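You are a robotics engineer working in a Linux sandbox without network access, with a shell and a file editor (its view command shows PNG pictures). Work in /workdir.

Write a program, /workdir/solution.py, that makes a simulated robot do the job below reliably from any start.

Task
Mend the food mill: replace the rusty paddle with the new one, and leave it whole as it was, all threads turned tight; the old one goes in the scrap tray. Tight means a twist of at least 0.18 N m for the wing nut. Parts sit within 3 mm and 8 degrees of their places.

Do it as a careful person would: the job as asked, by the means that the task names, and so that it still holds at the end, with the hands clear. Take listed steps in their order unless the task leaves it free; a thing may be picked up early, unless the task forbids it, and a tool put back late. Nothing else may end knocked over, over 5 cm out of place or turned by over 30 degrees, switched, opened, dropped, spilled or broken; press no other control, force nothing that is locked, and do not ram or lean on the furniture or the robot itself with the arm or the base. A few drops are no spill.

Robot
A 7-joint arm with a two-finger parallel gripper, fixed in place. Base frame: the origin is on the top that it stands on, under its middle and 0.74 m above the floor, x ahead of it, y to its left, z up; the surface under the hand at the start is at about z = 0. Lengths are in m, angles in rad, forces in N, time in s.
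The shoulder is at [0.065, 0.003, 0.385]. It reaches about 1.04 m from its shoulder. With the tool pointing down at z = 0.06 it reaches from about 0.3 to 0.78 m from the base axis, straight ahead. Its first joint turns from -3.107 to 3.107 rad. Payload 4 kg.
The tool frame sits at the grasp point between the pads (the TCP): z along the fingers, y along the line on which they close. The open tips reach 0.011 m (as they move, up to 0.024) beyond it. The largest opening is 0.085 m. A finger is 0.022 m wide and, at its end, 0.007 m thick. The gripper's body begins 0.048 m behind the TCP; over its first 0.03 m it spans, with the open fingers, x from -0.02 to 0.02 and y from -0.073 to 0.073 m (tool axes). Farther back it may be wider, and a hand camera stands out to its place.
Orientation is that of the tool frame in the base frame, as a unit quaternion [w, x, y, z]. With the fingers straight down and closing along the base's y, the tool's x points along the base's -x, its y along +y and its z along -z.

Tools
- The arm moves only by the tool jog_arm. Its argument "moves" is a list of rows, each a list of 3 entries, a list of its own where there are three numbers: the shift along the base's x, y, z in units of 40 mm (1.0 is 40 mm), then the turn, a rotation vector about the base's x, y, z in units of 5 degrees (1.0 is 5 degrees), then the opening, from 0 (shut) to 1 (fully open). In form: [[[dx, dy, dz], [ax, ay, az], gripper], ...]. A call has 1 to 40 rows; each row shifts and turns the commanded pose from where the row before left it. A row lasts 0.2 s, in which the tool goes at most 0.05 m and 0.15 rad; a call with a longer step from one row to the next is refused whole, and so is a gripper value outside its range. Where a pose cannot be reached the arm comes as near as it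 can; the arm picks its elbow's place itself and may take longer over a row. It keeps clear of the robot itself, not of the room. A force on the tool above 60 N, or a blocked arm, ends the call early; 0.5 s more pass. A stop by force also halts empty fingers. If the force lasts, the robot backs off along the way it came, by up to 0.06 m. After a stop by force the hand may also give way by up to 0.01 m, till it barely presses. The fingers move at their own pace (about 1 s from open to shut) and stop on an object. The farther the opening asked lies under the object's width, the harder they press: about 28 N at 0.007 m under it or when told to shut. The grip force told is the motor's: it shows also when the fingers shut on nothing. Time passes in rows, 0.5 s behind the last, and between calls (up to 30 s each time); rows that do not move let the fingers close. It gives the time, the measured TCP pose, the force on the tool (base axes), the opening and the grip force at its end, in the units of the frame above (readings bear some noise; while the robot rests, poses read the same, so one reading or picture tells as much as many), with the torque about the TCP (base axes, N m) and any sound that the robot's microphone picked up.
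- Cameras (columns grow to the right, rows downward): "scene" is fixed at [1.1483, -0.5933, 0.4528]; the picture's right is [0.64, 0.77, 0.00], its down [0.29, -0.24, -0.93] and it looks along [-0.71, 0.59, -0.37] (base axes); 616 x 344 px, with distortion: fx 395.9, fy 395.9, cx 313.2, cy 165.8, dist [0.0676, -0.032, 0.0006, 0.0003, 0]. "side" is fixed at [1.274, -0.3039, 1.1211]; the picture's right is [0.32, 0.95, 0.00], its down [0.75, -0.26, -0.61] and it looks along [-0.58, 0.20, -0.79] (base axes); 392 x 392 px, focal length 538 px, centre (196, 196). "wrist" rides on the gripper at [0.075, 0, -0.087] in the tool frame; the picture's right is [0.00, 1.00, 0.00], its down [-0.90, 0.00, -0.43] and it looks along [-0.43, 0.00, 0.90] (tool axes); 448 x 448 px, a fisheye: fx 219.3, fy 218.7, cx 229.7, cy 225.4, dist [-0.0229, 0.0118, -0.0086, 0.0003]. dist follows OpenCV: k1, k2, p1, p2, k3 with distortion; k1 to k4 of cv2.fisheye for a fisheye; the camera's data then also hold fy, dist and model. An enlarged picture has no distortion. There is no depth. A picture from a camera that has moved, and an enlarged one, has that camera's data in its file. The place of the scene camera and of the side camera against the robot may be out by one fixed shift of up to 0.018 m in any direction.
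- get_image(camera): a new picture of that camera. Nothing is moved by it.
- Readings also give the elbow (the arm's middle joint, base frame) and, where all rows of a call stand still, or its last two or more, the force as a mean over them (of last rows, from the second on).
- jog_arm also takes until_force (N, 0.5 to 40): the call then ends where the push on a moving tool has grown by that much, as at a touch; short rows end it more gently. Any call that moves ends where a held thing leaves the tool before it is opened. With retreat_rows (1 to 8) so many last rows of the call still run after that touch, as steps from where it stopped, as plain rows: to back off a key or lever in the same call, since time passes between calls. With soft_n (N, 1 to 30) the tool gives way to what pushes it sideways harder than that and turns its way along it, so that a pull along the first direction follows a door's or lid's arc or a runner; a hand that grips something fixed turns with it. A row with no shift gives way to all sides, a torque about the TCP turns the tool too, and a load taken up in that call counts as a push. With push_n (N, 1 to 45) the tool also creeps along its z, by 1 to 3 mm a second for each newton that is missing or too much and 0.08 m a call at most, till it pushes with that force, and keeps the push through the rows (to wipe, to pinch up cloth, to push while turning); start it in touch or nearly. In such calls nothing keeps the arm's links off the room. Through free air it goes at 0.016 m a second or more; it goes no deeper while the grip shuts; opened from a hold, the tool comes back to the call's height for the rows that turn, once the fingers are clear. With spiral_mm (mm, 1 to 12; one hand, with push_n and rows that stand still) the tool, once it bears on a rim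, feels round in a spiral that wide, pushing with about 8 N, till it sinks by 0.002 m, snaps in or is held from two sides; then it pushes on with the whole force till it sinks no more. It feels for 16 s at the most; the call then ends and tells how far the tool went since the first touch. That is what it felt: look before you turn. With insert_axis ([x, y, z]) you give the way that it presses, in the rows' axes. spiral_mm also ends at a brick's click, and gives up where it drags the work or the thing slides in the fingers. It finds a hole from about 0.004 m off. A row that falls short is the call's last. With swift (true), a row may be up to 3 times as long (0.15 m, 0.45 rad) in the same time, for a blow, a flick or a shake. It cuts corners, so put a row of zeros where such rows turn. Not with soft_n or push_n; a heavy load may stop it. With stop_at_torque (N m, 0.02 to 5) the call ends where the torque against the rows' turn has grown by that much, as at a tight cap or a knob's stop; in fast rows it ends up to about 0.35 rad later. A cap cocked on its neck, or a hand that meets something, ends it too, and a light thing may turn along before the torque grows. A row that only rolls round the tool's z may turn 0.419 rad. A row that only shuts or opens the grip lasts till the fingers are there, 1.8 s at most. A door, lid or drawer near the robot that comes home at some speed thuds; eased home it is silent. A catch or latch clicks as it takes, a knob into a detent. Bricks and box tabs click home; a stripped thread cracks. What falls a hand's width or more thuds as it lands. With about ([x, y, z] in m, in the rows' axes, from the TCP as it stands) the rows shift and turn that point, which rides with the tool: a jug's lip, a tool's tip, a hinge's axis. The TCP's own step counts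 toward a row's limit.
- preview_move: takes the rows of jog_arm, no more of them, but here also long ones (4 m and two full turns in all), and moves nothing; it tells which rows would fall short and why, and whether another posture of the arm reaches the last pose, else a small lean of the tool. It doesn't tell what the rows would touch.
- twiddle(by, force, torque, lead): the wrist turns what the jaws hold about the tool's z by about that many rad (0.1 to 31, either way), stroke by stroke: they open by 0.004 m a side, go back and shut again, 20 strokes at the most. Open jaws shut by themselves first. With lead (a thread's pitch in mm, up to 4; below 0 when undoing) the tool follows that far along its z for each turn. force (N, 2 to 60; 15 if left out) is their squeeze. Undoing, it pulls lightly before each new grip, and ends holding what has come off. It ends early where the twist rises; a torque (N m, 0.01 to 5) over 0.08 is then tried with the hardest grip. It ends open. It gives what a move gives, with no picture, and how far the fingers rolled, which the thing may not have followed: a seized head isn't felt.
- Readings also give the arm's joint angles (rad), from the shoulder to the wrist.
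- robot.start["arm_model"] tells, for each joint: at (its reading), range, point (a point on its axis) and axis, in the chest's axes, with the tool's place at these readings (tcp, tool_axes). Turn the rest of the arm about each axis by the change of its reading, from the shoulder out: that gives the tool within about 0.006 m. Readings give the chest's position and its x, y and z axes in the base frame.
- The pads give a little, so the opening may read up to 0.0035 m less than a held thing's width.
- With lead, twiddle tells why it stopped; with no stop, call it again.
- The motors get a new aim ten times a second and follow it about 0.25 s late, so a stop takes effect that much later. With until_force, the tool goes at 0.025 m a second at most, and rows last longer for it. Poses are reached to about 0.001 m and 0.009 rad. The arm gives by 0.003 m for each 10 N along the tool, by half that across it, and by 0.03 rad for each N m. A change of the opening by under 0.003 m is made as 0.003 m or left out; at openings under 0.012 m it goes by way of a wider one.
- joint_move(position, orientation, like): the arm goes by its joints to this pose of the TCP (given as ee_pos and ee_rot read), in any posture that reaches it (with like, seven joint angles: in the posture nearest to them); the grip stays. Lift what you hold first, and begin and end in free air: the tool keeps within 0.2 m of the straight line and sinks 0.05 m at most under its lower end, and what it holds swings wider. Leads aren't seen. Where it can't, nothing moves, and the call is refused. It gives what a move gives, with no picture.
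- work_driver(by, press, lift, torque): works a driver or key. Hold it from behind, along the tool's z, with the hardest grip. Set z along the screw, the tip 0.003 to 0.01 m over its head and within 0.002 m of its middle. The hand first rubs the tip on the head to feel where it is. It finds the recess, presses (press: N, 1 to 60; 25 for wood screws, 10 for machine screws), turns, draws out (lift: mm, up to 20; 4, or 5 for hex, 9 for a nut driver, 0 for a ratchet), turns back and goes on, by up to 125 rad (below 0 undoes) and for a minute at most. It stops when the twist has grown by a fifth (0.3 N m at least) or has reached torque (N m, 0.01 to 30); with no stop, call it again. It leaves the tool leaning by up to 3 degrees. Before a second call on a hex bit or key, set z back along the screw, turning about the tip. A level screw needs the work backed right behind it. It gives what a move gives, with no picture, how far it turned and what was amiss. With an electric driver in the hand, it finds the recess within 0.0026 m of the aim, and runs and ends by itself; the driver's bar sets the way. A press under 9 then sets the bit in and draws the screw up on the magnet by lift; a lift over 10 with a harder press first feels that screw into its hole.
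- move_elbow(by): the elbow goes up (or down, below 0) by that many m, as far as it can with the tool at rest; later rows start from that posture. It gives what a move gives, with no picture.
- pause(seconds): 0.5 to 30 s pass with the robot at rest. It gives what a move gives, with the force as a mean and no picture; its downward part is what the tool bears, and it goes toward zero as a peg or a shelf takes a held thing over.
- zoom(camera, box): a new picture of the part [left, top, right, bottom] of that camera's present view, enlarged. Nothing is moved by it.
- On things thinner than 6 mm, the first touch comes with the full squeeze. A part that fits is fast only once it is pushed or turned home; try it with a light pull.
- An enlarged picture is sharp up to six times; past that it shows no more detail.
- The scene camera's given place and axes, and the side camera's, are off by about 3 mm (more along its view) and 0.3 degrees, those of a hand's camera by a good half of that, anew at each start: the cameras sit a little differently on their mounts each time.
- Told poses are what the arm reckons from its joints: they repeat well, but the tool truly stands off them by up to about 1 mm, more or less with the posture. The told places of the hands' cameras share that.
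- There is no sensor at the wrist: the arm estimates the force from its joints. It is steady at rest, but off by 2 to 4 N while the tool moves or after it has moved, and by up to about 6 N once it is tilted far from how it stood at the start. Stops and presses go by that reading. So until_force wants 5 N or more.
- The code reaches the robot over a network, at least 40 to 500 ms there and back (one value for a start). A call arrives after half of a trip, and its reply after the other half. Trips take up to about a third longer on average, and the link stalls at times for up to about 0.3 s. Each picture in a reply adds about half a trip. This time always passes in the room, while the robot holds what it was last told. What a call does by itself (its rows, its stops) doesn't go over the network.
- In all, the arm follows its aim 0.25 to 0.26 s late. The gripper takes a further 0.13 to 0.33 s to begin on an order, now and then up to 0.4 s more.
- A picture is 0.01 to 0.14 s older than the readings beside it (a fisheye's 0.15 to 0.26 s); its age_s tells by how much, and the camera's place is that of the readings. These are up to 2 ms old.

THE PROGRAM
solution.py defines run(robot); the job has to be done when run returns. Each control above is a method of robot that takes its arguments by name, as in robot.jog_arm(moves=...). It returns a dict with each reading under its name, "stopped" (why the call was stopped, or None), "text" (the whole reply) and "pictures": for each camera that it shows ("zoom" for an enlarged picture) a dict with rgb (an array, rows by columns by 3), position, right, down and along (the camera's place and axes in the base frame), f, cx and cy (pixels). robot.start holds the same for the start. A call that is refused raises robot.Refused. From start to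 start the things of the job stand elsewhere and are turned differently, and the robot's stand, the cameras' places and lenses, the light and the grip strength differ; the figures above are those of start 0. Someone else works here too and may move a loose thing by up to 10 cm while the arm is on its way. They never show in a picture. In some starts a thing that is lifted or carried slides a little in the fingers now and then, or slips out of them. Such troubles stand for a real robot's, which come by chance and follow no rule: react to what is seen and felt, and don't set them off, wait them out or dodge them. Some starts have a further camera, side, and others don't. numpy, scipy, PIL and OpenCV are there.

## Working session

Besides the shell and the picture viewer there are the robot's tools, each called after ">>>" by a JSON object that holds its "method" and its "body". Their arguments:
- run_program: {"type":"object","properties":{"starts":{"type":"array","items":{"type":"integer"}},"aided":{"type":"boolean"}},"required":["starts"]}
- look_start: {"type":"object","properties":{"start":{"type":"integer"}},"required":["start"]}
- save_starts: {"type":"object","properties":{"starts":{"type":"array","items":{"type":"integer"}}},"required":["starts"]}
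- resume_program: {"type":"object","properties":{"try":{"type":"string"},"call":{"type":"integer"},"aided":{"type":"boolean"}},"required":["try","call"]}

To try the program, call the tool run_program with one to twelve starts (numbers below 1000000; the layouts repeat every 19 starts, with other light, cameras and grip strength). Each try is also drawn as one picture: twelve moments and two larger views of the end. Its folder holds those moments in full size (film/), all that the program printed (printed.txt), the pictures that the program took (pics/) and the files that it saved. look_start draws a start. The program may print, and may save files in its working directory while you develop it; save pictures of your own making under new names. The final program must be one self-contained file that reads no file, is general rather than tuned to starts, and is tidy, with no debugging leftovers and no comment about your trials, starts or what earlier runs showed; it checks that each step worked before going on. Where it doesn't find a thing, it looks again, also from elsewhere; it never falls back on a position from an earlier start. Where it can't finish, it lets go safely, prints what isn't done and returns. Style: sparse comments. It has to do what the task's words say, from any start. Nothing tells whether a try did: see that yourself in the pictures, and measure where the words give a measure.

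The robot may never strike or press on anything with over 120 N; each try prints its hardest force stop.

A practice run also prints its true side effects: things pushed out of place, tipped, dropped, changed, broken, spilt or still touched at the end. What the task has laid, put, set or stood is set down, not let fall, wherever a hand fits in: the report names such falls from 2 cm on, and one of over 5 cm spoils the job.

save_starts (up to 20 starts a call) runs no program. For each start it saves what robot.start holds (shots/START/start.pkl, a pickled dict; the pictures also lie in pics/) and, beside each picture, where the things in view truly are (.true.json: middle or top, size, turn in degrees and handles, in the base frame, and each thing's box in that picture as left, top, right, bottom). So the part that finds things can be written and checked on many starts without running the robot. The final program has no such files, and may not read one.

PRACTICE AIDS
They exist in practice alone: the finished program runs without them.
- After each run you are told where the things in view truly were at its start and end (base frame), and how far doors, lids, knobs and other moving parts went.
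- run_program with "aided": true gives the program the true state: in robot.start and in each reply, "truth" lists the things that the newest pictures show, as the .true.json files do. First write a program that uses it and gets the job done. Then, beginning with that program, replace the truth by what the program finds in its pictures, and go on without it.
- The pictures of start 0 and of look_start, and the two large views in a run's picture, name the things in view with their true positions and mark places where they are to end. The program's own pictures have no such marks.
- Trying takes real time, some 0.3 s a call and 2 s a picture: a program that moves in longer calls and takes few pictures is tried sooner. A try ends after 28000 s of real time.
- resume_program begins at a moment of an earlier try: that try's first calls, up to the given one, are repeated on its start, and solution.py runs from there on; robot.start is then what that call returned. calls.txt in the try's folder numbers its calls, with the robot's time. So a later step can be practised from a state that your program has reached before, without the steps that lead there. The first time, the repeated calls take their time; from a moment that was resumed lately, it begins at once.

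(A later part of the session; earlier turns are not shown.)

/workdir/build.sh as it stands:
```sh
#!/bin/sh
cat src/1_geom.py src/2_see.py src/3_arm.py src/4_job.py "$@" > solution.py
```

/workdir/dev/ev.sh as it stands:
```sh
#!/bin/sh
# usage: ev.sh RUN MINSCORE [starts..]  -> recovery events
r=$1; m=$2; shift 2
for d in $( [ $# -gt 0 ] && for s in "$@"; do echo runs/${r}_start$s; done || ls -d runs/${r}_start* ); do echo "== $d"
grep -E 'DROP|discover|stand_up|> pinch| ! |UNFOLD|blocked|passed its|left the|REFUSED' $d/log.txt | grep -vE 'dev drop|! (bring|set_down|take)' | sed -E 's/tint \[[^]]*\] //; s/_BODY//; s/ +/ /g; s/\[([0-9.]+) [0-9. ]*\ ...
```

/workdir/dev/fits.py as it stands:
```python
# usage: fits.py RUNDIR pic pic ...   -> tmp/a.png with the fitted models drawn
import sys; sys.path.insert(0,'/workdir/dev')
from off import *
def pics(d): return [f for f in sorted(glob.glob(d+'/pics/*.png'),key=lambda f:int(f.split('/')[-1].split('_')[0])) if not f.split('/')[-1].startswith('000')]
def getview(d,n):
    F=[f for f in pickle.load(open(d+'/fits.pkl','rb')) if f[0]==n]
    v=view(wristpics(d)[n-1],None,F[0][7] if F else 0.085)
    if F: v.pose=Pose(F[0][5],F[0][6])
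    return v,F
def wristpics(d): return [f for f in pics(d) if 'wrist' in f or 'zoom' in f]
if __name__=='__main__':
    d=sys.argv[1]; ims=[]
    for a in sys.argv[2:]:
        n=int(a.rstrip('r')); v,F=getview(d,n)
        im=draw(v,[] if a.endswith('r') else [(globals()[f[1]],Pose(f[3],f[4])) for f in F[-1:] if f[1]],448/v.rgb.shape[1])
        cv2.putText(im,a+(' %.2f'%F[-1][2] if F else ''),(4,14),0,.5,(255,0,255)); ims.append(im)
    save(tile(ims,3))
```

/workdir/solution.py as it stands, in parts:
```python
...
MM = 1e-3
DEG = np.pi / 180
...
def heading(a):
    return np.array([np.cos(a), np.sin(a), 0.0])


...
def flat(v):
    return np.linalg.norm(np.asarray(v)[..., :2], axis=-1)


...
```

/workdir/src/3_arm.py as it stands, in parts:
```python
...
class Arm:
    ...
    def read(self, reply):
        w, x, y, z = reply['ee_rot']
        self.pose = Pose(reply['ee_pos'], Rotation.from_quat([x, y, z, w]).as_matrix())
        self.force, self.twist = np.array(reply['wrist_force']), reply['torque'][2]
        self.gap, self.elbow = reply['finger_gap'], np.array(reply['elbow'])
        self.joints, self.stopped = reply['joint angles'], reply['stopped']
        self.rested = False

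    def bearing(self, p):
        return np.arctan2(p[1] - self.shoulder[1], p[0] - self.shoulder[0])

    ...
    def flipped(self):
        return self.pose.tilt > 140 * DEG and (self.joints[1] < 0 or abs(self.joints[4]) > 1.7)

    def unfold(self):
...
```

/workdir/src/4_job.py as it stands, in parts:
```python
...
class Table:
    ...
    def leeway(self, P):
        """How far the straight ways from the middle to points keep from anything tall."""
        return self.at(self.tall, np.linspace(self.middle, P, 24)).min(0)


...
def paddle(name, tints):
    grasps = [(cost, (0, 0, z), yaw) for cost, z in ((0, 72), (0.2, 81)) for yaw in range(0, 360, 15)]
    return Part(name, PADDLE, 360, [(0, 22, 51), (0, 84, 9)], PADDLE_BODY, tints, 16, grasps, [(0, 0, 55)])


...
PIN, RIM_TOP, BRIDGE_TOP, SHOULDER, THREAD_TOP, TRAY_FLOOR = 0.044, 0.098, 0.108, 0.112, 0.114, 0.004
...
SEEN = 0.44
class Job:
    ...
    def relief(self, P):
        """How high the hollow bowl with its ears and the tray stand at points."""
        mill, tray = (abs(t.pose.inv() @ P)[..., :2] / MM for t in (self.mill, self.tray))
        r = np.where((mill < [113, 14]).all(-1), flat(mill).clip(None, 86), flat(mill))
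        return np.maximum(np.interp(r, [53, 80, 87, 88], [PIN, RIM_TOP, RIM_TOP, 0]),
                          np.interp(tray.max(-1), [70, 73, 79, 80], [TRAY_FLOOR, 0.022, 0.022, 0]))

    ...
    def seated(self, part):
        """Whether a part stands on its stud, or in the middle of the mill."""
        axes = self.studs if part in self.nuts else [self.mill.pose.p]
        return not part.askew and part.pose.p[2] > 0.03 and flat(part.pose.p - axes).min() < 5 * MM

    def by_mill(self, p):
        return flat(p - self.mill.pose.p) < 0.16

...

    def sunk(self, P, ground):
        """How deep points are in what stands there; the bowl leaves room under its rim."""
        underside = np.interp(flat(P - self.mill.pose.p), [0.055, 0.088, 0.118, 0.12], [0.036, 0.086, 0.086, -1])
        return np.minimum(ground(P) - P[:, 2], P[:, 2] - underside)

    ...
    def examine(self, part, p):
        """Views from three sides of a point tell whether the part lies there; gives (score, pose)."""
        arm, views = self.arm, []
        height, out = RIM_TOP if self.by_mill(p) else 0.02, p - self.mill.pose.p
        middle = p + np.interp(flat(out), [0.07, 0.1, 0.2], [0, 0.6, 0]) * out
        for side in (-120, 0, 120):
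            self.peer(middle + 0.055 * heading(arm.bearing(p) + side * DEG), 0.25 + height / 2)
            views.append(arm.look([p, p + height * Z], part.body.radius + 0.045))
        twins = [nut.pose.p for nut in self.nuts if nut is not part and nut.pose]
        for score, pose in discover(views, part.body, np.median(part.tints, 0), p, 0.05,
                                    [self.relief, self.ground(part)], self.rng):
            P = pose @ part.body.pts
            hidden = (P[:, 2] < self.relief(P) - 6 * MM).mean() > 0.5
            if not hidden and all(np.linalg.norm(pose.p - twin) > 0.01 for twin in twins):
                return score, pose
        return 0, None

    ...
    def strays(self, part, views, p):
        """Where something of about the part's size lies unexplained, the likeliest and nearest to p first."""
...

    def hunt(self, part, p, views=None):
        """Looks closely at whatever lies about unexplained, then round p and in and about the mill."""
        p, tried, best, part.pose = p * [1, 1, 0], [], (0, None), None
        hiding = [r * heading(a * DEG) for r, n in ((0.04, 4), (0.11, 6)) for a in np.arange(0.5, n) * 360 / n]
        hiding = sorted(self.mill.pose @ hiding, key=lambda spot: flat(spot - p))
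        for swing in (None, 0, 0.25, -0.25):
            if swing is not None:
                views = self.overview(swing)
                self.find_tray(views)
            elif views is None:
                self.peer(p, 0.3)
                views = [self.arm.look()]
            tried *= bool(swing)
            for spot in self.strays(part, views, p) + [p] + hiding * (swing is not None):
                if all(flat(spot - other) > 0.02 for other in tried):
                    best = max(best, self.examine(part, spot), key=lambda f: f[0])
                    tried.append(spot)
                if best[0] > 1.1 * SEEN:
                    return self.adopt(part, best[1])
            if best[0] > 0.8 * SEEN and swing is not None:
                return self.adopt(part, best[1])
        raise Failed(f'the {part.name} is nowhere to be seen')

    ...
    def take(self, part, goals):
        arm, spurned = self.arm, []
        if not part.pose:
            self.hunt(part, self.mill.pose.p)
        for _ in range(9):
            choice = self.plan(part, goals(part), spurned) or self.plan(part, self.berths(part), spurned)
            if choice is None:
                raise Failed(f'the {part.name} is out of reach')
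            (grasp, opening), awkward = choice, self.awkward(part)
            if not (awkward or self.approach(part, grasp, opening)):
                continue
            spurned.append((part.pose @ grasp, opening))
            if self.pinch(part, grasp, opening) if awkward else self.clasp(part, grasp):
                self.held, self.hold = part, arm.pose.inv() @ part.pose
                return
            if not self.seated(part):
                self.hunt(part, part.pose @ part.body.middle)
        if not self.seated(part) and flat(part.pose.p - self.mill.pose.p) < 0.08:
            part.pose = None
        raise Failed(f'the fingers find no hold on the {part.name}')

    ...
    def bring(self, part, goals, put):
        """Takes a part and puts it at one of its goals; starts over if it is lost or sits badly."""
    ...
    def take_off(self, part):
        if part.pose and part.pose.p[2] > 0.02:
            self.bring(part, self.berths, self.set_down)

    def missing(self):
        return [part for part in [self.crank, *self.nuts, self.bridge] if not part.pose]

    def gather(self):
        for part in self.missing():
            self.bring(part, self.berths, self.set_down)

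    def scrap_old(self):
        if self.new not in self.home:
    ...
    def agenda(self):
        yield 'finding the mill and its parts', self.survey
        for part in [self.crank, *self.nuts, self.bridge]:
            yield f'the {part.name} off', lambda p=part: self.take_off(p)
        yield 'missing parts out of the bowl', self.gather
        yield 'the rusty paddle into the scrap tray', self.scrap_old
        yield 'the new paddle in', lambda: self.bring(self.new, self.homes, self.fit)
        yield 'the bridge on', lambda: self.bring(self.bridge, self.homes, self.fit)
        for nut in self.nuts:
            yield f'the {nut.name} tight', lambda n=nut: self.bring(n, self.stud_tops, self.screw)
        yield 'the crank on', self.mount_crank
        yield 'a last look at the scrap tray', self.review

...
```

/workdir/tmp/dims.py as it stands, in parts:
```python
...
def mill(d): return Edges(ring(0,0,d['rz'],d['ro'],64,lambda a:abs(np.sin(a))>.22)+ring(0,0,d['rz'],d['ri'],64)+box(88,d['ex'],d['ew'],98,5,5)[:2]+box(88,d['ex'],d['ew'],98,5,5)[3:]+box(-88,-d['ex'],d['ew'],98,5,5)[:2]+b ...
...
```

```bash
cd /workdir && python dev/fits.py runs/023_start12 195 196 197 229 && cp tmp/a.png tmp/b.png && python dev/fits.py runs/023_start13 104 105 106 107
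```

```text
(no output)
```

View /workdir/tmp/b.png

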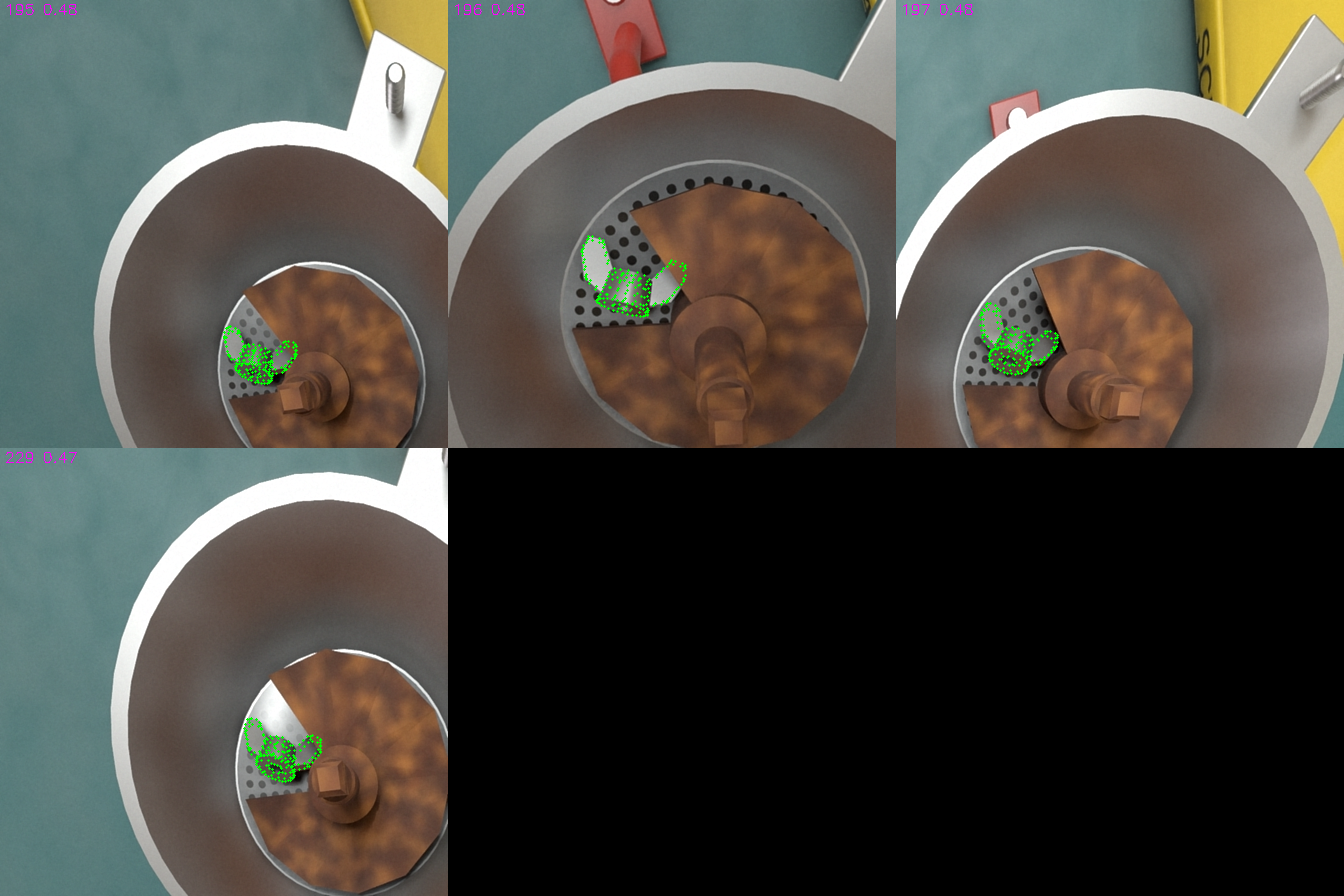

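View /workdir/tmp/a.png

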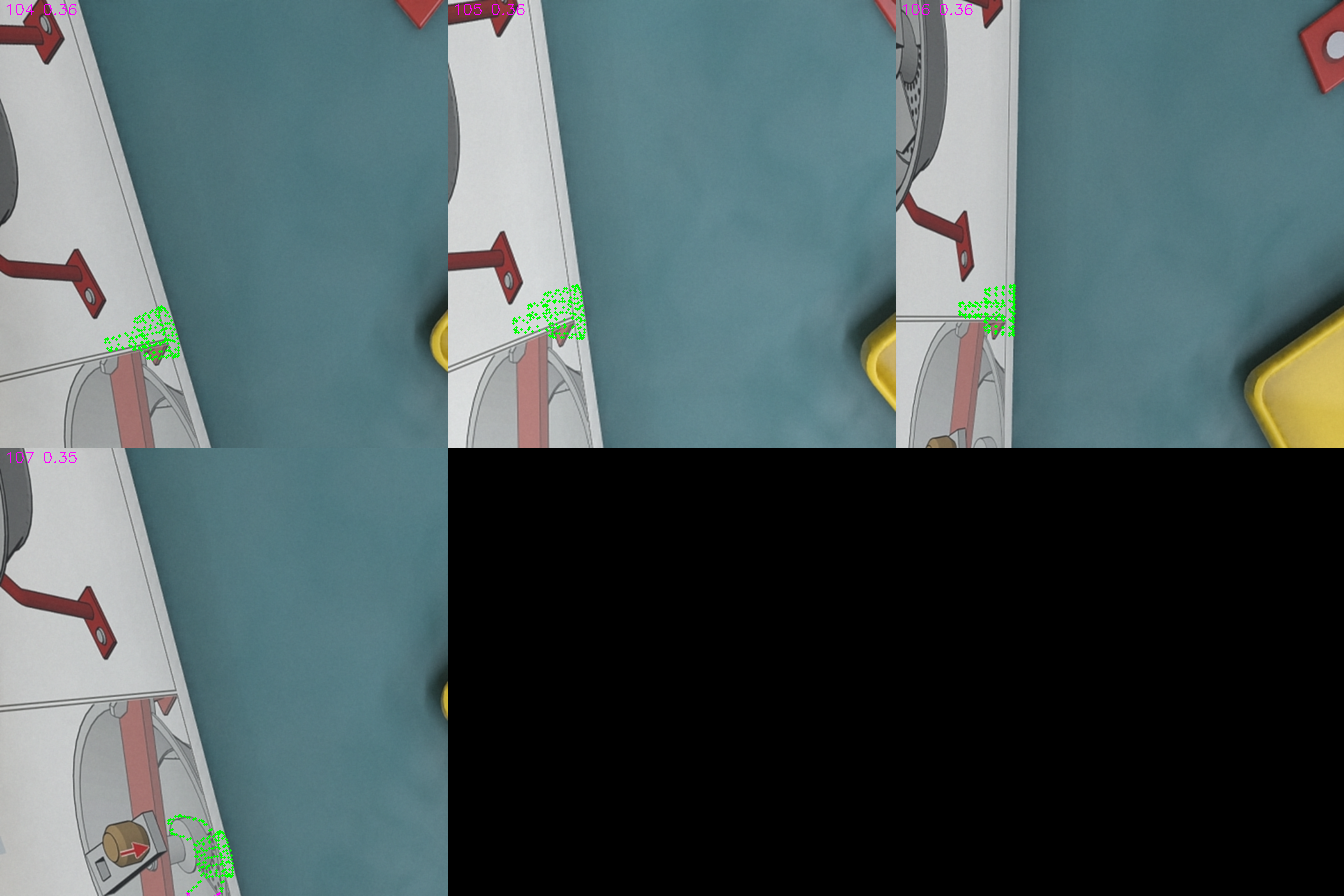

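```bash
cd /workdir && cp -r src old/src_023 && python - <<'E'
import re
p='src/3_arm.py'; s=open(p).read()
a="""        return self.pose.tilt > 140 * DEG and (self.joints[1] < 0 or abs(self.joints[4]) > 1.7)
"""
b="""        shoulder = self.joints[1] < -0.4 * np.cos(self.joints[0] - self.bearing(self.pose.p))
        return self.pose.tilt > 140 * DEG and (shoulder or abs(self.joints[4]) > 1.7)
"""
assert a in s; open(p,'w').write(s.replace(a,b))
p='src/4_job.py'; s=open(p).read()
def rep(a,b):
    global s
    assert s.count(a)==1,a
    s=s.replace(a,b)
rep("""        underside = np.interp(flat(P - self.mill.pose.p), [0.055, 0.088, 0.118, 0.12], [0.036, 0.086, 0.086, -1])
""","""        underside = np.interp(flat(P - self.mill.pose.p) / MM, [50, 55, 88, 118, 120], [-1, 0.036, 0.086, 0.086, -1])
""")
rep("[0.07, 0.1, 0.2], [0, 0.6, 0]) * out","[0.07, 0.1, 0.22], [0, 0.85, 0]) * out")
rep("""            P = pose @ part.body.pts
            hidden = (P[:, 2] < self.relief(P) - 6 * MM).mean() > 0.5
            if not hidden and all(""","""            P = pose @ part.body.pts
            hidden = (self.sunk(P, self.relief) > 6 * MM) | (self.table.leeway(P) == 0)
            if hidden.mean() < 0.5 and all(""")
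rep('''    def hunt(self, part, p, views=None):
        """Looks closely at whatever lies about unexplained, then round p and in and about the mill."""
        p, tried, best, part.pose = p * [1, 1, 0], [], (0, None), None
        hiding = [r * heading(a * DEG) for r, n in ((0.04, 4), (0.11, 6)) for a in np.arange(0.5, n) * 360 / n]
        hiding = sorted(self.mill.pose @ hiding, key=lambda spot: flat(spot - p))
        for swing in (None, 0, 0.25, -0.25):
''','''    def nooks(self, p):
        """Places in and about other things where a part is easily overlooked, the nearest to p first."""
        rings = (self.mill, 0.04, 4), (self.mill, 0.1, 6), (self.tray, 0.04, 4), (self.new, 0.035, 3)
        spots = [thing.pose @ (r * heading(a)) * [1, 1, 0]
                 for thing, r, n in rings if thing.pose for a in np.arange(0.5, n) * 2 * np.pi / n]
        return sorted(spots, key=lambda spot: flat(spot - p))

    def hunt(self, part, p, views=None):
        """Looks closely at whatever lies about unexplained, round p and in the nooks."""
        p, tried, best, part.pose = p * [1, 1, 0], [], (0, None), None
        first = [p] if views is None and self.by_mill(p) else []
        for swing in (None, 0, 0.25, -0.25):
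''')
rep("""            for spot in self.strays(part, views, p) + [p] + hiding * (swing is not None):
""","""            for spot in first + self.strays(part, views, p) + [p] + self.nooks(p) * (swing is not None):
""")
rep("if best[0] > 1.1 * SEEN:\n                    return self.adopt","if best[0] > SEEN:\n                    return self.adopt")
rep('''        arm, spurned = self.arm, []
        if not part.pose:
            self.hunt(part, self.mill.pose.p)
        for _ in range(9):
''','''        arm, spurned = self.arm, []
        if not part.pose:
            self.hunt(part, self.mill.pose.p)
        for _ in range(9):
            if len(spurned) > 2 and self.trapped(part):
                part.pose = None
                break
''')
rep('''        if not self.seated(part) and flat(part.pose.p - self.mill.pose.p) < 0.08:
            part.pose = None
        raise''','''        raise''')
rep('''    def sunk(self, P, ground):''','''    def trapped(self, part):
        """Whether a part has fallen in beside a paddle in the bowl."""
        middle = part.pose @ part.body.middle - self.mill.pose.p
        fallen = flat(middle) < 0.08 and PIN < middle[2] < RIM_TOP and not self.seated(part)
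        return fallen and any(paddle.pose and self.seated(paddle) for paddle in (self.old, self.new))

    def sunk(self, P, ground):''')
rep('''        for part in self.missing():
            self.bring(part, self.berths, self.set_down)
''','''        for part in self.missing():
            self.take_off(self.new)
            self.bring(part, self.berths, self.set_down)
''')
rep('''        yield 'missing parts out of the bowl', self.gather
        yield 'the rusty paddle into the scrap tray', self.scrap_old
''','''        yield 'the rusty paddle into the scrap tray', self.scrap_old
        yield 'missing parts out of the bowl', self.gather
''')
open(p,'w').write(s)
E
./build.sh dev/hooks.py && python -c "import ast;ast.parse(open('solution.py').read())" && ls runs | sed 's/.*start//' | sort -n | uniq | tr '\n' ' '
```

```text
0 1 2 3 4 5 6 7 8 9 10 11 12 13 14 15 16 17 18 
```

>>> {"method": "run_program", "body": {"starts": [19,20,21,22,23,24,25,26,27,28,29,30]}}

```text
start 19: the program ran to its end; ended at 1383 s after 640 calls; force stops 0; side effects: none; picture: runs/024_start19/film.png
truly, at the start (base frame, m): new paddle middle [0.462, 0.11, 0.042], turned -90.0 degrees; red bridge middle [0.537, -0.099, 0.103], turned 135.0 degrees; mill crank middle [0.545, -0.07, 0.135], turned 75.0 degrees; wing nut middle [0.607, -0.168, 0.118], turned 135.0 degrees; wing nut middle [0.468, -0.03, 0.118], turned 135.0 degrees; rusty paddle middle [0.537, -0.099, 0.086], turned 75.0 degrees; scrap top [0.66, -0.236, 0.004], turned -37.0 degrees; scrap tray middle [0.66, -0.236, 0.011], turned -37.0 degrees; leaflet middle [0.361, -0.335, 0.133], turned 127.0 degrees
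truly, at the end (base frame, m): new paddle middle [0.537, -0.098, 0.086], turned 75.0 degrees; red bridge middle [0.538, -0.099, 0.103], turned 135.0 degrees; mill crank middle [0.544, -0.07, 0.135], turned 75.0 degrees; wing nut middle [0.607, -0.168, 0.118], turned -105.0 degrees; wing nut middle [0.468, -0.03, 0.118], turned -81.0 degrees; rusty paddle middle [0.658, -0.236, 0.046], turned 75.0 degrees; scrap top [0.66, -0.236, 0.004], turned -37.0 degrees; scrap tray middle [0.66, -0.236, 0.011], turned -37.0 degrees; leaflet middle [0.361, -0.335, 0.133], turned 127.0 degrees
The mill is mended.

start 20: the program ran to its end; ended at 1125 s after 624 calls; force stops 0; side effects: none; picture: runs/024_start20/film.png
truly, at the start (base frame, m): new paddle middle [0.38, -0.017, 0.042], turned 162.0 degrees; red bridge middle [0.573, -0.205, 0.103], turned 135.0 degrees; mill crank middle [0.58, -0.176, 0.135], turned 75.0 degrees; wing nut middle [0.642, -0.274, 0.118], turned 135.0 degrees; wing nut middle [0.503, -0.136, 0.118], turned 135.0 degrees; rusty paddle middle [0.573, -0.205, 0.086], turned 75.0 degrees; scrap top [0.682, -0.331, 0.004], turned -31.0 degrees; leaflet middle [0.371, -0.502, 0.133], turned 132.0 degrees
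truly, at the end (base frame, m): new paddle middle [0.572, -0.206, 0.086], turned 75.0 degrees; red bridge middle [0.572, -0.206, 0.103], turned 135.0 degrees; mill crank middle [0.58, -0.177, 0.135], turned 75.0 degrees; wing nut middle [0.642, -0.274, 0.118], turned -122.0 degrees; wing nut middle [0.503, -0.136, 0.118], turned -128.0 degrees; rusty paddle middle [0.681, -0.346, 0.046], turned 59.0 degrees; scrap top [0.682, -0.331, 0.004], turned -31.0 degrees; scrap tray middle [0.682, -0.331, 0.011], turned -31.0 degrees; leaflet middle [0.371, -0.502, 0.133], turned 132.0 degrees
The mill is mended.

start 21: the program ran to its end; ended at 1152 s after 616 calls; force stops 0; side effects: none; picture: runs/024_start21/film.png
truly, at the start (base frame, m): new paddle middle [0.385, 0.113, 0.042], turned 160.0 degrees; red bridge middle [0.573, -0.064, 0.103], turned 135.0 degrees; mill crank middle [0.58, -0.035, 0.135], turned 75.0 degrees; wing nut middle [0.642, -0.133, 0.118], turned 135.0 degrees; wing nut middle [0.503, 0.006, 0.118], turned 135.0 degrees; rusty paddle middle [0.573, -0.064, 0.086], turned 75.0 degrees; scrap top [0.757, -0.247, 0.004], turned 135.0 degrees
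truly, at the end (base frame, m): new paddle middle [0.572, -0.063, 0.086], turned 75.0 degrees; red bridge middle [0.572, -0.064, 0.103], turned 135.0 degrees; mill crank middle [0.58, -0.035, 0.135], turned 75.0 degrees; wing nut middle [0.642, -0.133, 0.118], turned -94.0 degrees; wing nut middle [0.503, 0.006, 0.118], turned -63.0 degrees; rusty paddle middle [0.754, -0.247, 0.046], turned 46.0 degrees; scrap top [0.757, -0.248, 0.004], turned 135.0 degrees; scrap tray middle [0.757, -0.248, 0.011], turned 135.0 degrees; leaflet middle [0.431, -0.362, 0.133], turned 151.0 degrees
The mill is mended.

start 22: the program ran to its end; ended at 1042 s after 585 calls; force stops 0; side effects: none; picture: runs/024_start22/film.png
truly, at the start (base frame, m): new paddle middle [0.395, 0.128, 0.042], turned 20.0 degrees; red bridge middle [0.502, -0.134, 0.103], turned 135.0 degrees; mill crank middle [0.51, -0.106, 0.135], turned 75.0 degrees; wing nut middle [0.571, -0.204, 0.118], turned 135.0 degrees; wing nut middle [0.433, -0.065, 0.118], turned 135.0 degrees; rusty paddle middle [0.502, -0.134, 0.086], turned 75.0 degrees; scrap top [0.648, -0.26, 0.004], turned -154.0 degrees; scrap tray middle [0.648, -0.26, 0.011], turned -154.0 degrees
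truly, at the end (base frame, m): new paddle middle [0.501, -0.134, 0.086], turned 75.0 degrees; red bridge middle [0.501, -0.134, 0.103], turned 135.0 degrees; mill crank middle [0.509, -0.105, 0.135], turned 75.0 degrees; wing nut middle [0.571, -0.204, 0.118], turned -100.0 degrees; wing nut middle [0.433, -0.065, 0.118], turned -51.0 degrees; rusty paddle middle [0.645, -0.259, 0.046], turned 61.0 degrees; scrap top [0.648, -0.26, 0.004], turned -154.0 degrees; scrap tray middle [0.648, -0.26, 0.011], turned -154.0 degrees; leaflet middle [0.27, -0.369, 0.133], turned 124.0 degrees
The mill is mended.

start 23: the program ran to its end; ended at 1198 s after 586 calls; force stops 0; side effects: none; picture: runs/024_start23/film.png
truly, at the start (base frame, m): new paddle middle [0.647, 0.329, 0.042], turned 51.0 degrees; red bridge middle [0.537, 0.099, 0.103], turned 45.0 degrees; mill crank middle [0.566, 0.091, 0.135], turned -15.0 degrees; wing nut middle [0.468, 0.03, 0.118], turned 45.0 degrees; wing nut middle [0.607, 0.168, 0.118], turned 45.0 degrees; rusty paddle middle [0.537, 0.099, 0.086], turned -15.0 degrees; scrap top [0.409, -0.024, 0.004], turned 75.0 degrees; scrap tray middle [0.409, -0.024, 0.011], turned 75.0 degrees
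truly, at the end (base frame, m): new paddle middle [0.537, 0.099, 0.086], turned -15.0 degrees; red bridge middle [0.537, 0.099, 0.103], turned 45.0 degrees; mill crank middle [0.566, 0.091, 0.135], turned -15.0 degrees; wing nut middle [0.468, 0.03, 0.118], turned 97.0 degrees; wing nut middle [0.607, 0.168, 0.118], turned 121.0 degrees; rusty paddle middle [0.406, -0.026, 0.046], turned -31.0 degrees; scrap top [0.409, -0.024, 0.004], turned 75.0 degrees; scrap tray middle [0.409, -0.024, 0.011], turned 75.0 degrees; leaflet middle [0.305, 0.345, 0.133], turned 64.0 degrees
The mill is mended.

start 24: the program ran to its end; ended at 1054 s after 580 calls; force stops 0; side effects: none; picture: runs/024_start24/film.png
truly, at the start (base frame, m): new paddle middle [0.54, 0.064, 0.042], turned -70.0 degrees; red bridge middle [0.573, -0.134, 0.103], turned 135.0 degrees; mill crank middle [0.58, -0.106, 0.135], turned 75.0 degrees; wing nut middle [0.642, -0.204, 0.118], turned 135.0 degrees; wing nut middle [0.503, -0.065, 0.118], turned 135.0 degrees; rusty paddle middle [0.573, -0.134, 0.086], turned 75.0 degrees; scrap top [0.757, -0.318, 0.004], turned 135.0 degrees
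truly, at the end (base frame, m): new paddle middle [0.573, -0.134, 0.086], turned 76.0 degrees; red bridge middle [0.573, -0.134, 0.103], turned 135.0 degrees; mill crank middle [0.58, -0.105, 0.135], turned 76.0 degrees; wing nut middle [0.642, -0.204, 0.118], turned -102.0 degrees; wing nut middle [0.503, -0.065, 0.118], turned -51.0 degrees; rusty paddle middle [0.755, -0.318, 0.046], turned 59.0 degrees; scrap top [0.757, -0.318, 0.004], turned 135.0 degrees; scrap tray middle [0.757, -0.318, 0.011], turned 135.0 degrees; leaflet middle [0.357, -0.376, 0.133], turned 137.0 degrees
The mill is mended.

start 25: the program ran to its end; ended at 3306 s after 1313 calls; force stops 0; side effects: none; picture: runs/024_start25/film.png
truly, at the start (base frame, m): new paddle middle [0.638, 0.012, 0.042], turned -129.0 degrees; red bridge middle [0.643, -0.205, 0.103], turned 135.0 degrees; mill crank middle [0.651, -0.176, 0.135], turned 75.0 degrees; wing nut middle [0.713, -0.274, 0.118], turned 135.0 degrees; wing nut middle [0.574, -0.136, 0.118], turned 135.0 degrees; rusty paddle middle [0.643, -0.205, 0.086], turned 75.0 degrees; scrap top [0.782, -0.332, 0.004], turned 149.0 degrees; leaflet middle [0.467, -0.547, 0.133], turned 132.0 degrees
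truly, at the end (base frame, m): new paddle middle [0.7, -0.043, 0.025], turned -113.0 degrees; red bridge middle [0.492, 0.112, 0.005], turned -150.0 degrees; mill crank middle [0.416, -0.081, 0.024], turned 180.0 degrees; wing nut middle [0.503, 0.003, 0.01], turned 0.0 degrees; wing nut middle [0.396, -0.201, 0.01], turned 121.0 degrees; rusty paddle middle [0.781, -0.332, 0.046], turned 60.0 degrees; scrap top [0.782, -0.332, 0.004], turned 149.0 degrees; leaflet middle [0.467, -0.547, 0.133], turned 132.0 degrees
Trouble with the new paddle in: the new paddle is nowhere to be seen.
Trouble with the new paddle in: the new paddle is nowhere to be seen.
Trouble with the new paddle in: the new paddle is nowhere to be seen.
Trouble with the new paddle in: the new paddle is nowhere to be seen.
Trouble with the new paddle in: the new paddle is nowhere to be seen.
Trouble with the new paddle in: the new paddle is nowhere to be seen.
Not done: the crank off, the first wing nut off, the second wing nut off, the bridge off, the rusty paddle into the scrap tray, missing parts out of the bowl, the new paddle in, the bridge on, the first wing nut tight, the second wing nut tight, the crank on, a last look at the scrap tray.

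start 26: the program ran to its end; ended at 1024 s after 580 calls; force stops 0; side effects: none; picture: runs/024_start26/film.png
truly, at the start (base frame, m): new paddle middle [0.548, 0.09, 0.042], turned 6.0 degrees; red bridge middle [0.573, -0.205, 0.103], turned 135.0 degrees; mill crank middle [0.58, -0.176, 0.135], turned 75.0 degrees; wing nut middle [0.642, -0.274, 0.118], turned 135.0 degrees; wing nut middle [0.503, -0.136, 0.118], turned 135.0 degrees; rusty paddle middle [0.573, -0.205, 0.086], turned 75.0 degrees; scrap top [0.757, -0.389, 0.004], turned 135.0 degrees
truly, at the end (base frame, m): new paddle middle [0.572, -0.205, 0.086], turned 75.0 degrees; red bridge middle [0.572, -0.205, 0.103], turned 135.0 degrees; mill crank middle [0.58, -0.176, 0.135], turned 75.0 degrees; wing nut middle [0.642, -0.274, 0.118], turned -102.0 degrees; wing nut middle [0.503, -0.136, 0.118], turned -110.0 degrees; rusty paddle middle [0.755, -0.388, 0.046], turned 60.0 degrees; scrap top [0.757, -0.389, 0.004], turned 135.0 degrees; scrap tray middle [0.757, -0.389, 0.011], turned 135.0 degrees; leaflet middle [0.391, -0.443, 0.133], turned 153.0 degrees
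The mill is mended.

start 27: the program ran to its end; ended at 1162 s after 597 calls; force stops 0; side effects: none; picture: runs/024_start27/film.png
truly, at the start (base frame, m): new paddle middle [0.542, -0.02, 0.042], turned 68.0 degrees; red bridge middle [0.502, -0.205, 0.103], turned 135.0 degrees; mill crank middle [0.51, -0.176, 0.135], turned 75.0 degrees; wing nut middle [0.571, -0.274, 0.118], turned 135.0 degrees; wing nut middle [0.433, -0.136, 0.118], turned 135.0 degrees; rusty paddle middle [0.502, -0.205, 0.086], turned 75.0 degrees; scrap top [0.686, -0.389, 0.004], turned 135.0 degrees; leaflet middle [0.287, -0.378, 0.133], turned 153.0 degrees
truly, at the end (base frame, m): new paddle middle [0.502, -0.205, 0.086], turned 75.0 degrees; red bridge middle [0.502, -0.206, 0.103], turned 135.0 degrees; mill crank middle [0.509, -0.177, 0.135], turned 75.0 degrees; wing nut middle [0.571, -0.274, 0.118], turned -119.0 degrees; wing nut middle [0.433, -0.136, 0.118], turned -104.0 degrees; rusty paddle middle [0.684, -0.389, 0.046], turned 75.0 degrees; scrap top [0.686, -0.389, 0.004], turned 135.0 degrees; scrap tray middle [0.686, -0.389, 0.011], turned 135.0 degrees; leaflet middle [0.287, -0.378, 0.133], turned 153.0 degrees
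The mill is mended.

start 28: the program ran to its end; ended at 1253 s after 567 calls; force stops 0; side effects: none; picture: runs/024_start28/film.png
truly, at the start (base frame, m): new paddle middle [0.455, 0.083, 0.042], turned -153.0 degrees; red bridge middle [0.537, -0.099, 0.103], turned 135.0 degrees; mill crank middle [0.545, -0.07, 0.135], turned 75.0 degrees; wing nut middle [0.607, -0.168, 0.118], turned 135.0 degrees; wing nut middle [0.468, -0.03, 0.118], turned 135.0 degrees; rusty paddle middle [0.537, -0.099, 0.086], turned 75.0 degrees; scrap top [0.721, -0.283, 0.004], turned 135.0 degrees
truly, at the end (base frame, m): new paddle middle [0.538, -0.099, 0.086], turned 75.0 degrees; red bridge middle [0.537, -0.099, 0.103], turned 135.0 degrees; mill crank middle [0.546, -0.07, 0.135], turned 75.0 degrees; wing nut middle [0.607, -0.168, 0.118], turned -115.0 degrees; wing nut middle [0.468, -0.03, 0.118], turned -133.0 degrees; rusty paddle middle [0.719, -0.282, 0.046], turned 75.0 degrees; scrap top [0.721, -0.283, 0.004], turned 135.0 degrees; scrap tray middle [0.721, -0.283, 0.011], turned 135.0 degrees; leaflet middle [0.4, -0.404, 0.133], turned 145.0 degrees
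The mill is mended.

start 29: the program ran to its end; ended at 1024 s after 574 calls; force stops 0; side effects: none; picture: runs/024_start29/film.png
truly, at the start (base frame, m): new paddle middle [0.662, 0.485, 0.042], turned 48.0 degrees; red bridge middle [0.467, 0.382, 0.103], turned 45.0 degrees; mill crank middle [0.495, 0.374, 0.135], turned -15.0 degrees; wing nut middle [0.397, 0.312, 0.118], turned 45.0 degrees; wing nut middle [0.536, 0.451, 0.118], turned 45.0 degrees; rusty paddle middle [0.467, 0.382, 0.086], turned -15.0 degrees; scrap top [0.375, 0.228, 0.004], turned 125.0 degrees; scrap tray middle [0.375, 0.228, 0.011], turned 125.0 degrees; leaflet middle [0.35, 0.634, 0.133], turned 34.0 degrees
truly, at the end (base frame, m): new paddle middle [0.466, 0.381, 0.086], turned -15.0 degrees; red bridge middle [0.466, 0.381, 0.103], turned 45.0 degrees; mill crank middle [0.495, 0.373, 0.135], turned -15.0 degrees; wing nut middle [0.397, 0.312, 0.118], turned 136.0 degrees; wing nut middle [0.536, 0.451, 0.118], turned -171.0 degrees; rusty paddle middle [0.374, 0.232, 0.046], turned -30.0 degrees; scrap top [0.375, 0.228, 0.004], turned 125.0 degrees; scrap tray middle [0.375, 0.228, 0.011], turned 125.0 degrees
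The mill is mended.

start 30: the program ran to its end; ended at 1062 s after 572 calls; force stops 0; side effects: none; picture: runs/024_start30/film.png
truly, at the start (base frame, m): new paddle middle [0.248, -0.282, 0.042], turned 180.0 degrees; red bridge middle [0.21, -0.45, 0.103], turned 90.0 degrees; mill crank middle [0.236, -0.435, 0.135], turned 30.0 degrees; wing nut middle [0.21, -0.548, 0.118], turned 90.0 degrees; wing nut middle [0.21, -0.352, 0.118], turned 90.0 degrees; rusty paddle middle [0.21, -0.45, 0.086], turned 30.0 degrees; scrap top [0.238, -0.619, 0.004], turned 128.0 degrees; leaflet middle [-0.061, -0.448, 0.133], turned 92.0 degrees; scrap tray middle [0.238, -0.619, 0.011], turned 128.0 degrees
truly, at the end (base frame, m): new paddle middle [0.21, -0.45, 0.086], turned 30.0 degrees; red bridge middle [0.21, -0.45, 0.103], turned 90.0 degrees; mill crank middle [0.235, -0.435, 0.135], turned 30.0 degrees; wing nut middle [0.21, -0.548, 0.118], turned -140.0 degrees; wing nut middle [0.21, -0.352, 0.118], turned -117.0 degrees; rusty paddle middle [0.236, -0.626, 0.046], turned 30.0 degrees; scrap top [0.238, -0.619, 0.004], turned 128.0 degrees; scrap tray middle [0.238, -0.619, 0.011], turned 128.0 degrees; leaflet middle [-0.061, -0.448, 0.133], turned 92.0 degrees
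The mill is mended.
```

```bash
cd /workdir && dev/ev.sh 024 0.0 25 | head -50; grep -n -B22 -A6 -m1 'left the tool' runs/024_start25/log.txt | cut -c1-190
```

```text
== runs/024_start25
248 458 jog_arm {} n 22 [503 3 134.6] F [-0 -0 0.5] T -0.22 gap 0 | stopped in row 21: the held thing left the tool; the commanded pose is now the mea
257 472 discover NUT 0. (364,-96,11 y158 t87) p [56, 57, 58]
262 487 > UNFOLD [-0.12 -0.28 -0.62 2.36 -0.19 1.02 0.35]
266 495 discover NUT 0. (356,146,10 y-144 t80) p [59, 60, 61]
272 510 discover NUT 0.25 (457,-70,27 y-25 t102) p [62, 63, 64]
285 537 discover NUT 0.33 (457,-72,20 y-104 t85) p [68, 69, 70]
291 551 discover NUT 0.25 (607,49,25 y69 t102) p [71, 72, 73]
297 565 discover NUT 0.26 (663,12,8 y-21 t80) p [74, 75, 76]
303 579 discover NUT 0.48 (569,-102,9 y13 t97) p [77, 78, 79]
303 579 > pinch second wing nut
310 605 > stand_up second wing nut
325 640 discover NUT 0.51 (636,158,0 y-110 t0) p [81, 82, 83]
398 763 jog_arm {} n 31 [642 -9 220.1] F [-0 0 1.1] T 0 gap 0 | stopped in row 7: the held thing left the tool; the commanded pose is now the measured
398 763 ! fit Lost it slipped out of the fingers
407 777 discover PADDLE 0.31 (664,-34,46 y-112 t120) p [110, 111, 112]
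413 794 discover PADDLE 0.31 (662,-33,48 y-112 t120) p [113, 114, 115]
426 824 discover PADDLE 0 (664,-34,46 y-113 t120) p [119, 120, 121]
432 840 discover PADDLE 0.29 (662,-33,47 y-112 t120) p [122, 123, 124]
438 858 discover PADDLE 0 (655,-116,111 y130 t78) p [125, 126, 127]
444 877 discover PADDLE 0.24 (710,-143,128 y131 t85) p [128, 129, 130]
450 895 discover PADDLE 0.33 (658,-201,79 y175 t156) p [131, 132, 133]
456 911 discover PADDLE 0.25 (599,-216,127 y-68 t145) p [134, 135, 136]
462 928 discover PADDLE 0.29 (652,-213,78 y146 t159) p [137, 138, 139]
468 944 discover PADDLE 0.34 (659,-208,79 y-167 t156) p [140, 141, 142]
474 962 discover PADDLE 0.33 (651,-214,77 y128 t160) p [143, 144, 145]
480 980 discover PADDLE 0.21 (712,-221,144 y100 t119) p [146, 147, 148]
486 999 discover PADDLE 0.25 (610,-285,109 y169 t80) p [149, 150, 151]
492 1016 discover PADDLE 0.18 (658,-240,112 y42 t164) p [152, 153, 154]
498 1034 discover PADDLE 0.09 (677,-271,127 y153 t88) p [155, 156, 157]
504 1052 discover PADDLE 0. (780,-332,3 y60 t0) p [158, 159, 160]
510 1068 discover PADDLE 0.04 (780,-332,3 y60 t0) p [161, 162, 163]
516 1086 discover PADDLE 0. (780,-332,3 y60 t0) p [164, 165, 166]
530 1114 ! hunt Failed the new paddle is nowhere to be seen
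539 1129 discover PADDLE 0.31 (660,-208,79 y-178 t153) p [174, 175, 176]
545 1146 discover PADDLE 0.31 (664,-34,46 y-112 t120) p [177, 178, 179]
558 1174 discover PADDLE 0 (659,-208,77 y147 t154) p [183, 184, 185]
564 1192 discover PADDLE 0 (664,-34,46 y-112 t120) p [186, 187, 188]
570 1211 discover PADDLE 0.37 (643,-189,75 y-110 t156) p [189, 190, 191]
576 1228 discover PADDLE 0.31 (649,-218,78 y165 t159) p [192, 193, 194]
582 1246 discover PADDLE 0.29 (634,-191,75 y-142 t150) p [195, 196, 197]
588 1264 discover PADDLE 0.35 (644,-203,47 y71 t11) p [198, 199, 200]
594 1282 discover PADDLE 0.22 (668,-194,84 y167 t105) p [201, 202, 203]
600 1302 discover PADDLE 0.22 (714,-220,142 y98 t108) p [204, 205, 206]
606 1321 discover PADDLE 0 (625,-117,109 y108 t72) p [207, 208, 209]
612 1338 discover PADDLE 0.26 (708,-141,127 y131 t86) p [210, 211, 212]
618 1357 discover PADDLE 0.18 (709,-262,125 y51 t87) p [213, 214, 215]
624 1376 discover PADDLE 0.25 (611,-286,111 y170 t80) p [216, 217, 218]
630 1395 discover PADDLE 0.07 (692,-285,156 y-97 t80) p [219, 220, 221]
636 1414 discover PADDLE 0. (780,-332,3 y60 t0) p [222, 223, 224]
189-[ 223  410.2]   grip 46 gap 45.9 F [ 0.2 -1.2  1.5] T -0.29 j [-0.53  1.33 -0.7   0.5   0.68  1.42  1.39]
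190-[ 225  415.0]   settled [0.02 0.14 0.63] [-0.1  -0.06  0.37] at (712.8,-274.3,135.5 y-112.8 t180.0) roll -90
191-[ 226  415.0]   match NUT 0.79 (712.6,-274.3,113.1 y62.4 t0.2) pic 51
192-[ 227  417.3]   grip 0 gap 17.5 F [0.7 0.1 1.4] T -0.18 j [-0.24  1.3   0.71  0.55 -0.69  1.42 -1.37]
193-[ 230  423.1]   pull False 136.5 17.5
194-[ 230  423.1] > regrip second wing nut
195-[ 231  424.7]   grip 46 gap 45.9 F [-0.3 -0.1  0.5] T -0.19 j [-0.53  1.32 -0.63  0.52  0.62  1.4   1.4 ]
196-[ 233  429.6]   settled [ 0.12  0.24 -0.03] [-0.03 -0.16  0.21] at (712.8,-274.3,136.1 y-112.8 t180.0) roll -90
197-[ 234  429.6]   match NUT 0.77 (712.6,-274.3,113.5 y61.1 t0.1) pic 52
198-[ 235  431.9]   grip 0 gap 17.5 F [-0.9 -0.1  0.5] T -0.14 j [-0.26  1.28  0.65  0.55 -0.63  1.4  -1.39]
199-[ 238  437.3]   pull False 137.0 17.2
200-[ 238  437.3] > regrip second wing nut
201-[ 239  439.0]   grip 46 gap 45.9 F [ 0.5 -1.3  0.5] T -0.08 j [-0.53  1.32 -0.66  0.5   0.65  1.42  1.4 ]
202-[ 241  443.8]   settled [0.32 0.44 0.37] [-0.25 -0.03 -0.04] at (712.8,-274.3,136.5 y-112.8 t180.0) roll -90
203-[ 242  443.8]   match NUT 0.77 (712.7,-274.3,114.3 y58.0 t0.1) pic 53
204-[ 243  446.2]   grip 0 gap 17.5 F [-2.  -0.9  0.4] T -0.21 j [-0.25  1.29  0.69  0.55 -0.66  1.42 -1.38]
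205-[ 245  450.9]   pull True 141.2 17.2
206-[ 245  450.9] > lift 
207-[ 247  453.5]   match NUT 0.77 (714.2,-273.3,152.6 y-135.2 t0.1) pic 54
208-[ 247  453.5]   match NUT 0.77 (714.3,-273.2,152.8 y-135.2 t0.2) pic 54
209-[ 247  453.5]   hold [ 0.34  0.01 24.58] axis [0.1 0.1] yaw -157.6 gap 15.8
210-[ 247  453.5] > set_down second wing nut
211:[ 248  458.9]     jog_arm {} n 22 [503.9   3.4 134.6] F [-0.1 -0.7  0.5] T -0.22 gap 0.0 | stopped in row 21: the held thing left the tool; the commanded pose is now the measured on | he
212-[ 248  458.9] ! set_down Lost it slipped out of the fingers
213-[ 249  460.1] > hunt second wing nut
214-[ 257  472.6]   discover NUT_BODY [0. 0. 0. 0.] (364.0,-96.4,11.3 y158.3 t87.4) tint [ 0.05 -0.   -0.05] near [ 292. -131.    0.] pics [56, 57, 58]
215-[ 262  487.3] > UNFOLD [-0.12 -0.28 -0.62  2.36 -0.19  1.02  0.35]
216-[ 264  491.9]     joint_move {'position': [0.40124882229855213, 0.30856270646522443, 0.42], 'orientation': [np.float64(0.0), np.float64(0.9332323574186704), np.float64(0.3592733876406535
217-[ 266  495.3]   discover NUT_BODY [0. 0. 0. 0.] (356.9,146.2,10.1 y-144.3 t80.4) tint [ 0.05 -0.   -0.05] near [288. 138.   0.] pics [59, 60, 61]
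```

```bash
cd /workdir && dev/ev.sh 024 0.3 19 20 21 22 23 24 26 27 28 29 30 | cut -c1-140
```

```text
== runs/024_start19
246 511 ! seat Lost the second wing nut is not in the fingers
255 529 discover NUT 0.48 (330,211,8 y-77 t98) p [60, 61, 62]
255 529 > pinch second wing nut
261 559 > stand_up second wing nut
276 602 discover NUT 0.45 (396,400,0 y12 t0) p [64, 65, 66]
487 1051 jog_arm {} n 26 [388 202 165. ] F [-2 0 2.4] T -0.05 gap 0 | stopped in row 5: the held thing left the tool; the commanded pose is 
487 1051 ! screw Lost it slipped out of the fingers
496 1066 discover NUT 0.53 (362,208,0 y35 t0) p [120, 121, 122]
== runs/024_start20
== runs/024_start21
561 1029 jog_arm {} n 23 [575 79 165.3] F [ 0 1 -2. ] T -0.04 gap 0 | stopped in row 9: the held thing left the tool; the commanded pose is 
561 1029 ! fit Lost it slipped out of the fingers
570 1042 discover CRANK 0.75 (581,85,12 y-147 t94) p [121, 122, 123]
570 1042 > pinch crank
576 1067 > stand_up crank
590 1102 discover CRANK 0.69 (626,242,0 y120 t0) p [125, 126, 127]
== runs/024_start22
333 555 discover BRIDGE 0.85 (465,-360,0 y149 t0) p [83, 84, 85]
== runs/024_start23
== runs/024_start24
== runs/024_start26
== runs/024_start27
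== runs/024_start28
== runs/024_start29
== runs/024_start30
```

```bash
cd /workdir && python dev/fits.py runs/024_start25 109 110 111 112 113 114; grep -E 'discover' runs/024_start25/log.txt | sed -n 9,10p | cut -c1-200; cat dev/redisc.py
```

```text
[ 325  640.1]   discover NUT_BODY [0.51 0.51 0.51 0.51] (636.5,158.8,0.2 y-110.7 t0.7) tint [ 0.05 -0.   -0.05] near [637. 160.   0.] pics [81, 82, 83]
[ 407  777.0]   discover PADDLE_BODY [0.31 0.29 0.26 0.25] (664.6,-34.1,46.5 y-112.7 t120.3) tint [ 0.04 -0.   -0.04] near [702. -31.   0.] pics [110, 111, 112]
# usage: redisc.py RUNDIR first last  -> redo the discover calls whose first picture is in that range
import sys,time; sys.path.insert(0,'/workdir/dev')
from fits import *
from multiprocessing import Pool
d,lo,hi=sys.argv[1],int(sys.argv[2]),int(sys.argv[3])
L=open(d+'/log.txt').read()
def P(m): return upright(np.array([float(m.group(i)) for i in (1,2,3)])*MM*[1,1,0],float(m.group(4))*DEG)
pat=r'\((\S+),(\S+),(\S+) y(\S+)'
class R: start=pickle.load(open('/workdir/shots/0/start.pkl','rb'))
job=Job(R); job.mill.pose=P(re.search(r'cal True .*?'+pat,L)); job.tray.pose=P(max(re.finditer(r'match TRAY \S+ '+pat,L[:3000]),key=lambda m:m.group(0).split()[2]))
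job.table=Table.__new__(Table); t=job.table; t.middle=job.mill.pose.p; t.size=len(steps(0.68,CELL)); t.cells=(t.middle+lattice(0.68,CELL)).reshape(t.size,t.size,3)
mill=job.mill.pose; job.studs=[mill@(s*STUD*X) for s in (1,-1)]
job.bridge.pose=mill+RIM_TOP*Z; job.old.pose=mill+PIN*Z
def one(m):
    name,old,near_,ns=m
    part={'CRANK_BODY':job.crank,'NUT_BODY':job.nuts[0],'BRIDGE_BODY':job.bridge,'PADDLE_BODY':job.new}[name]
    views=[getview(d,n)[0] for n in ns]; t0=time.process_time()
    r=discover(views,part.body,np.median(part.tints,0),near_,0.05,[job.relief,job.ground(part)],np.random.default_rng(0))
    s,p=r[0]
    return ns,name,old,np.round([f[0] for f in r],2),p,time.process_time()-t0
todo=[]
for m in re.finditer(r'discover (\w+) \[(\S+).*near \[(.*?)\] pics \[(.*)\]',L):
    ns=[int(x) for x in m.group(4).split(',')]
    if lo<=ns[0]<=hi: todo.append((m.group(1),m.group(2),np.array(m.group(3).split(),float)*MM,ns))
with Pool(4) as pool: res=pool.map(one,todo)
ims=[]
for ns,name,old,sc,p,t in res:
    print(ns,name,old,'->',sc,np.round(p.p*1000),round(p.yaw/DEG),round(p.tilt/DEG),'%.0fs'%t)
ns,name,old,sc,p,t=max(res,key=lambda r:r[3][0])
for n in ns:
    v=getview(d,n)[0]; ims.append(draw(v,[(globals()[name],p)],448/v.rgb.shape[1]))
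save(tile(ims,3))
```

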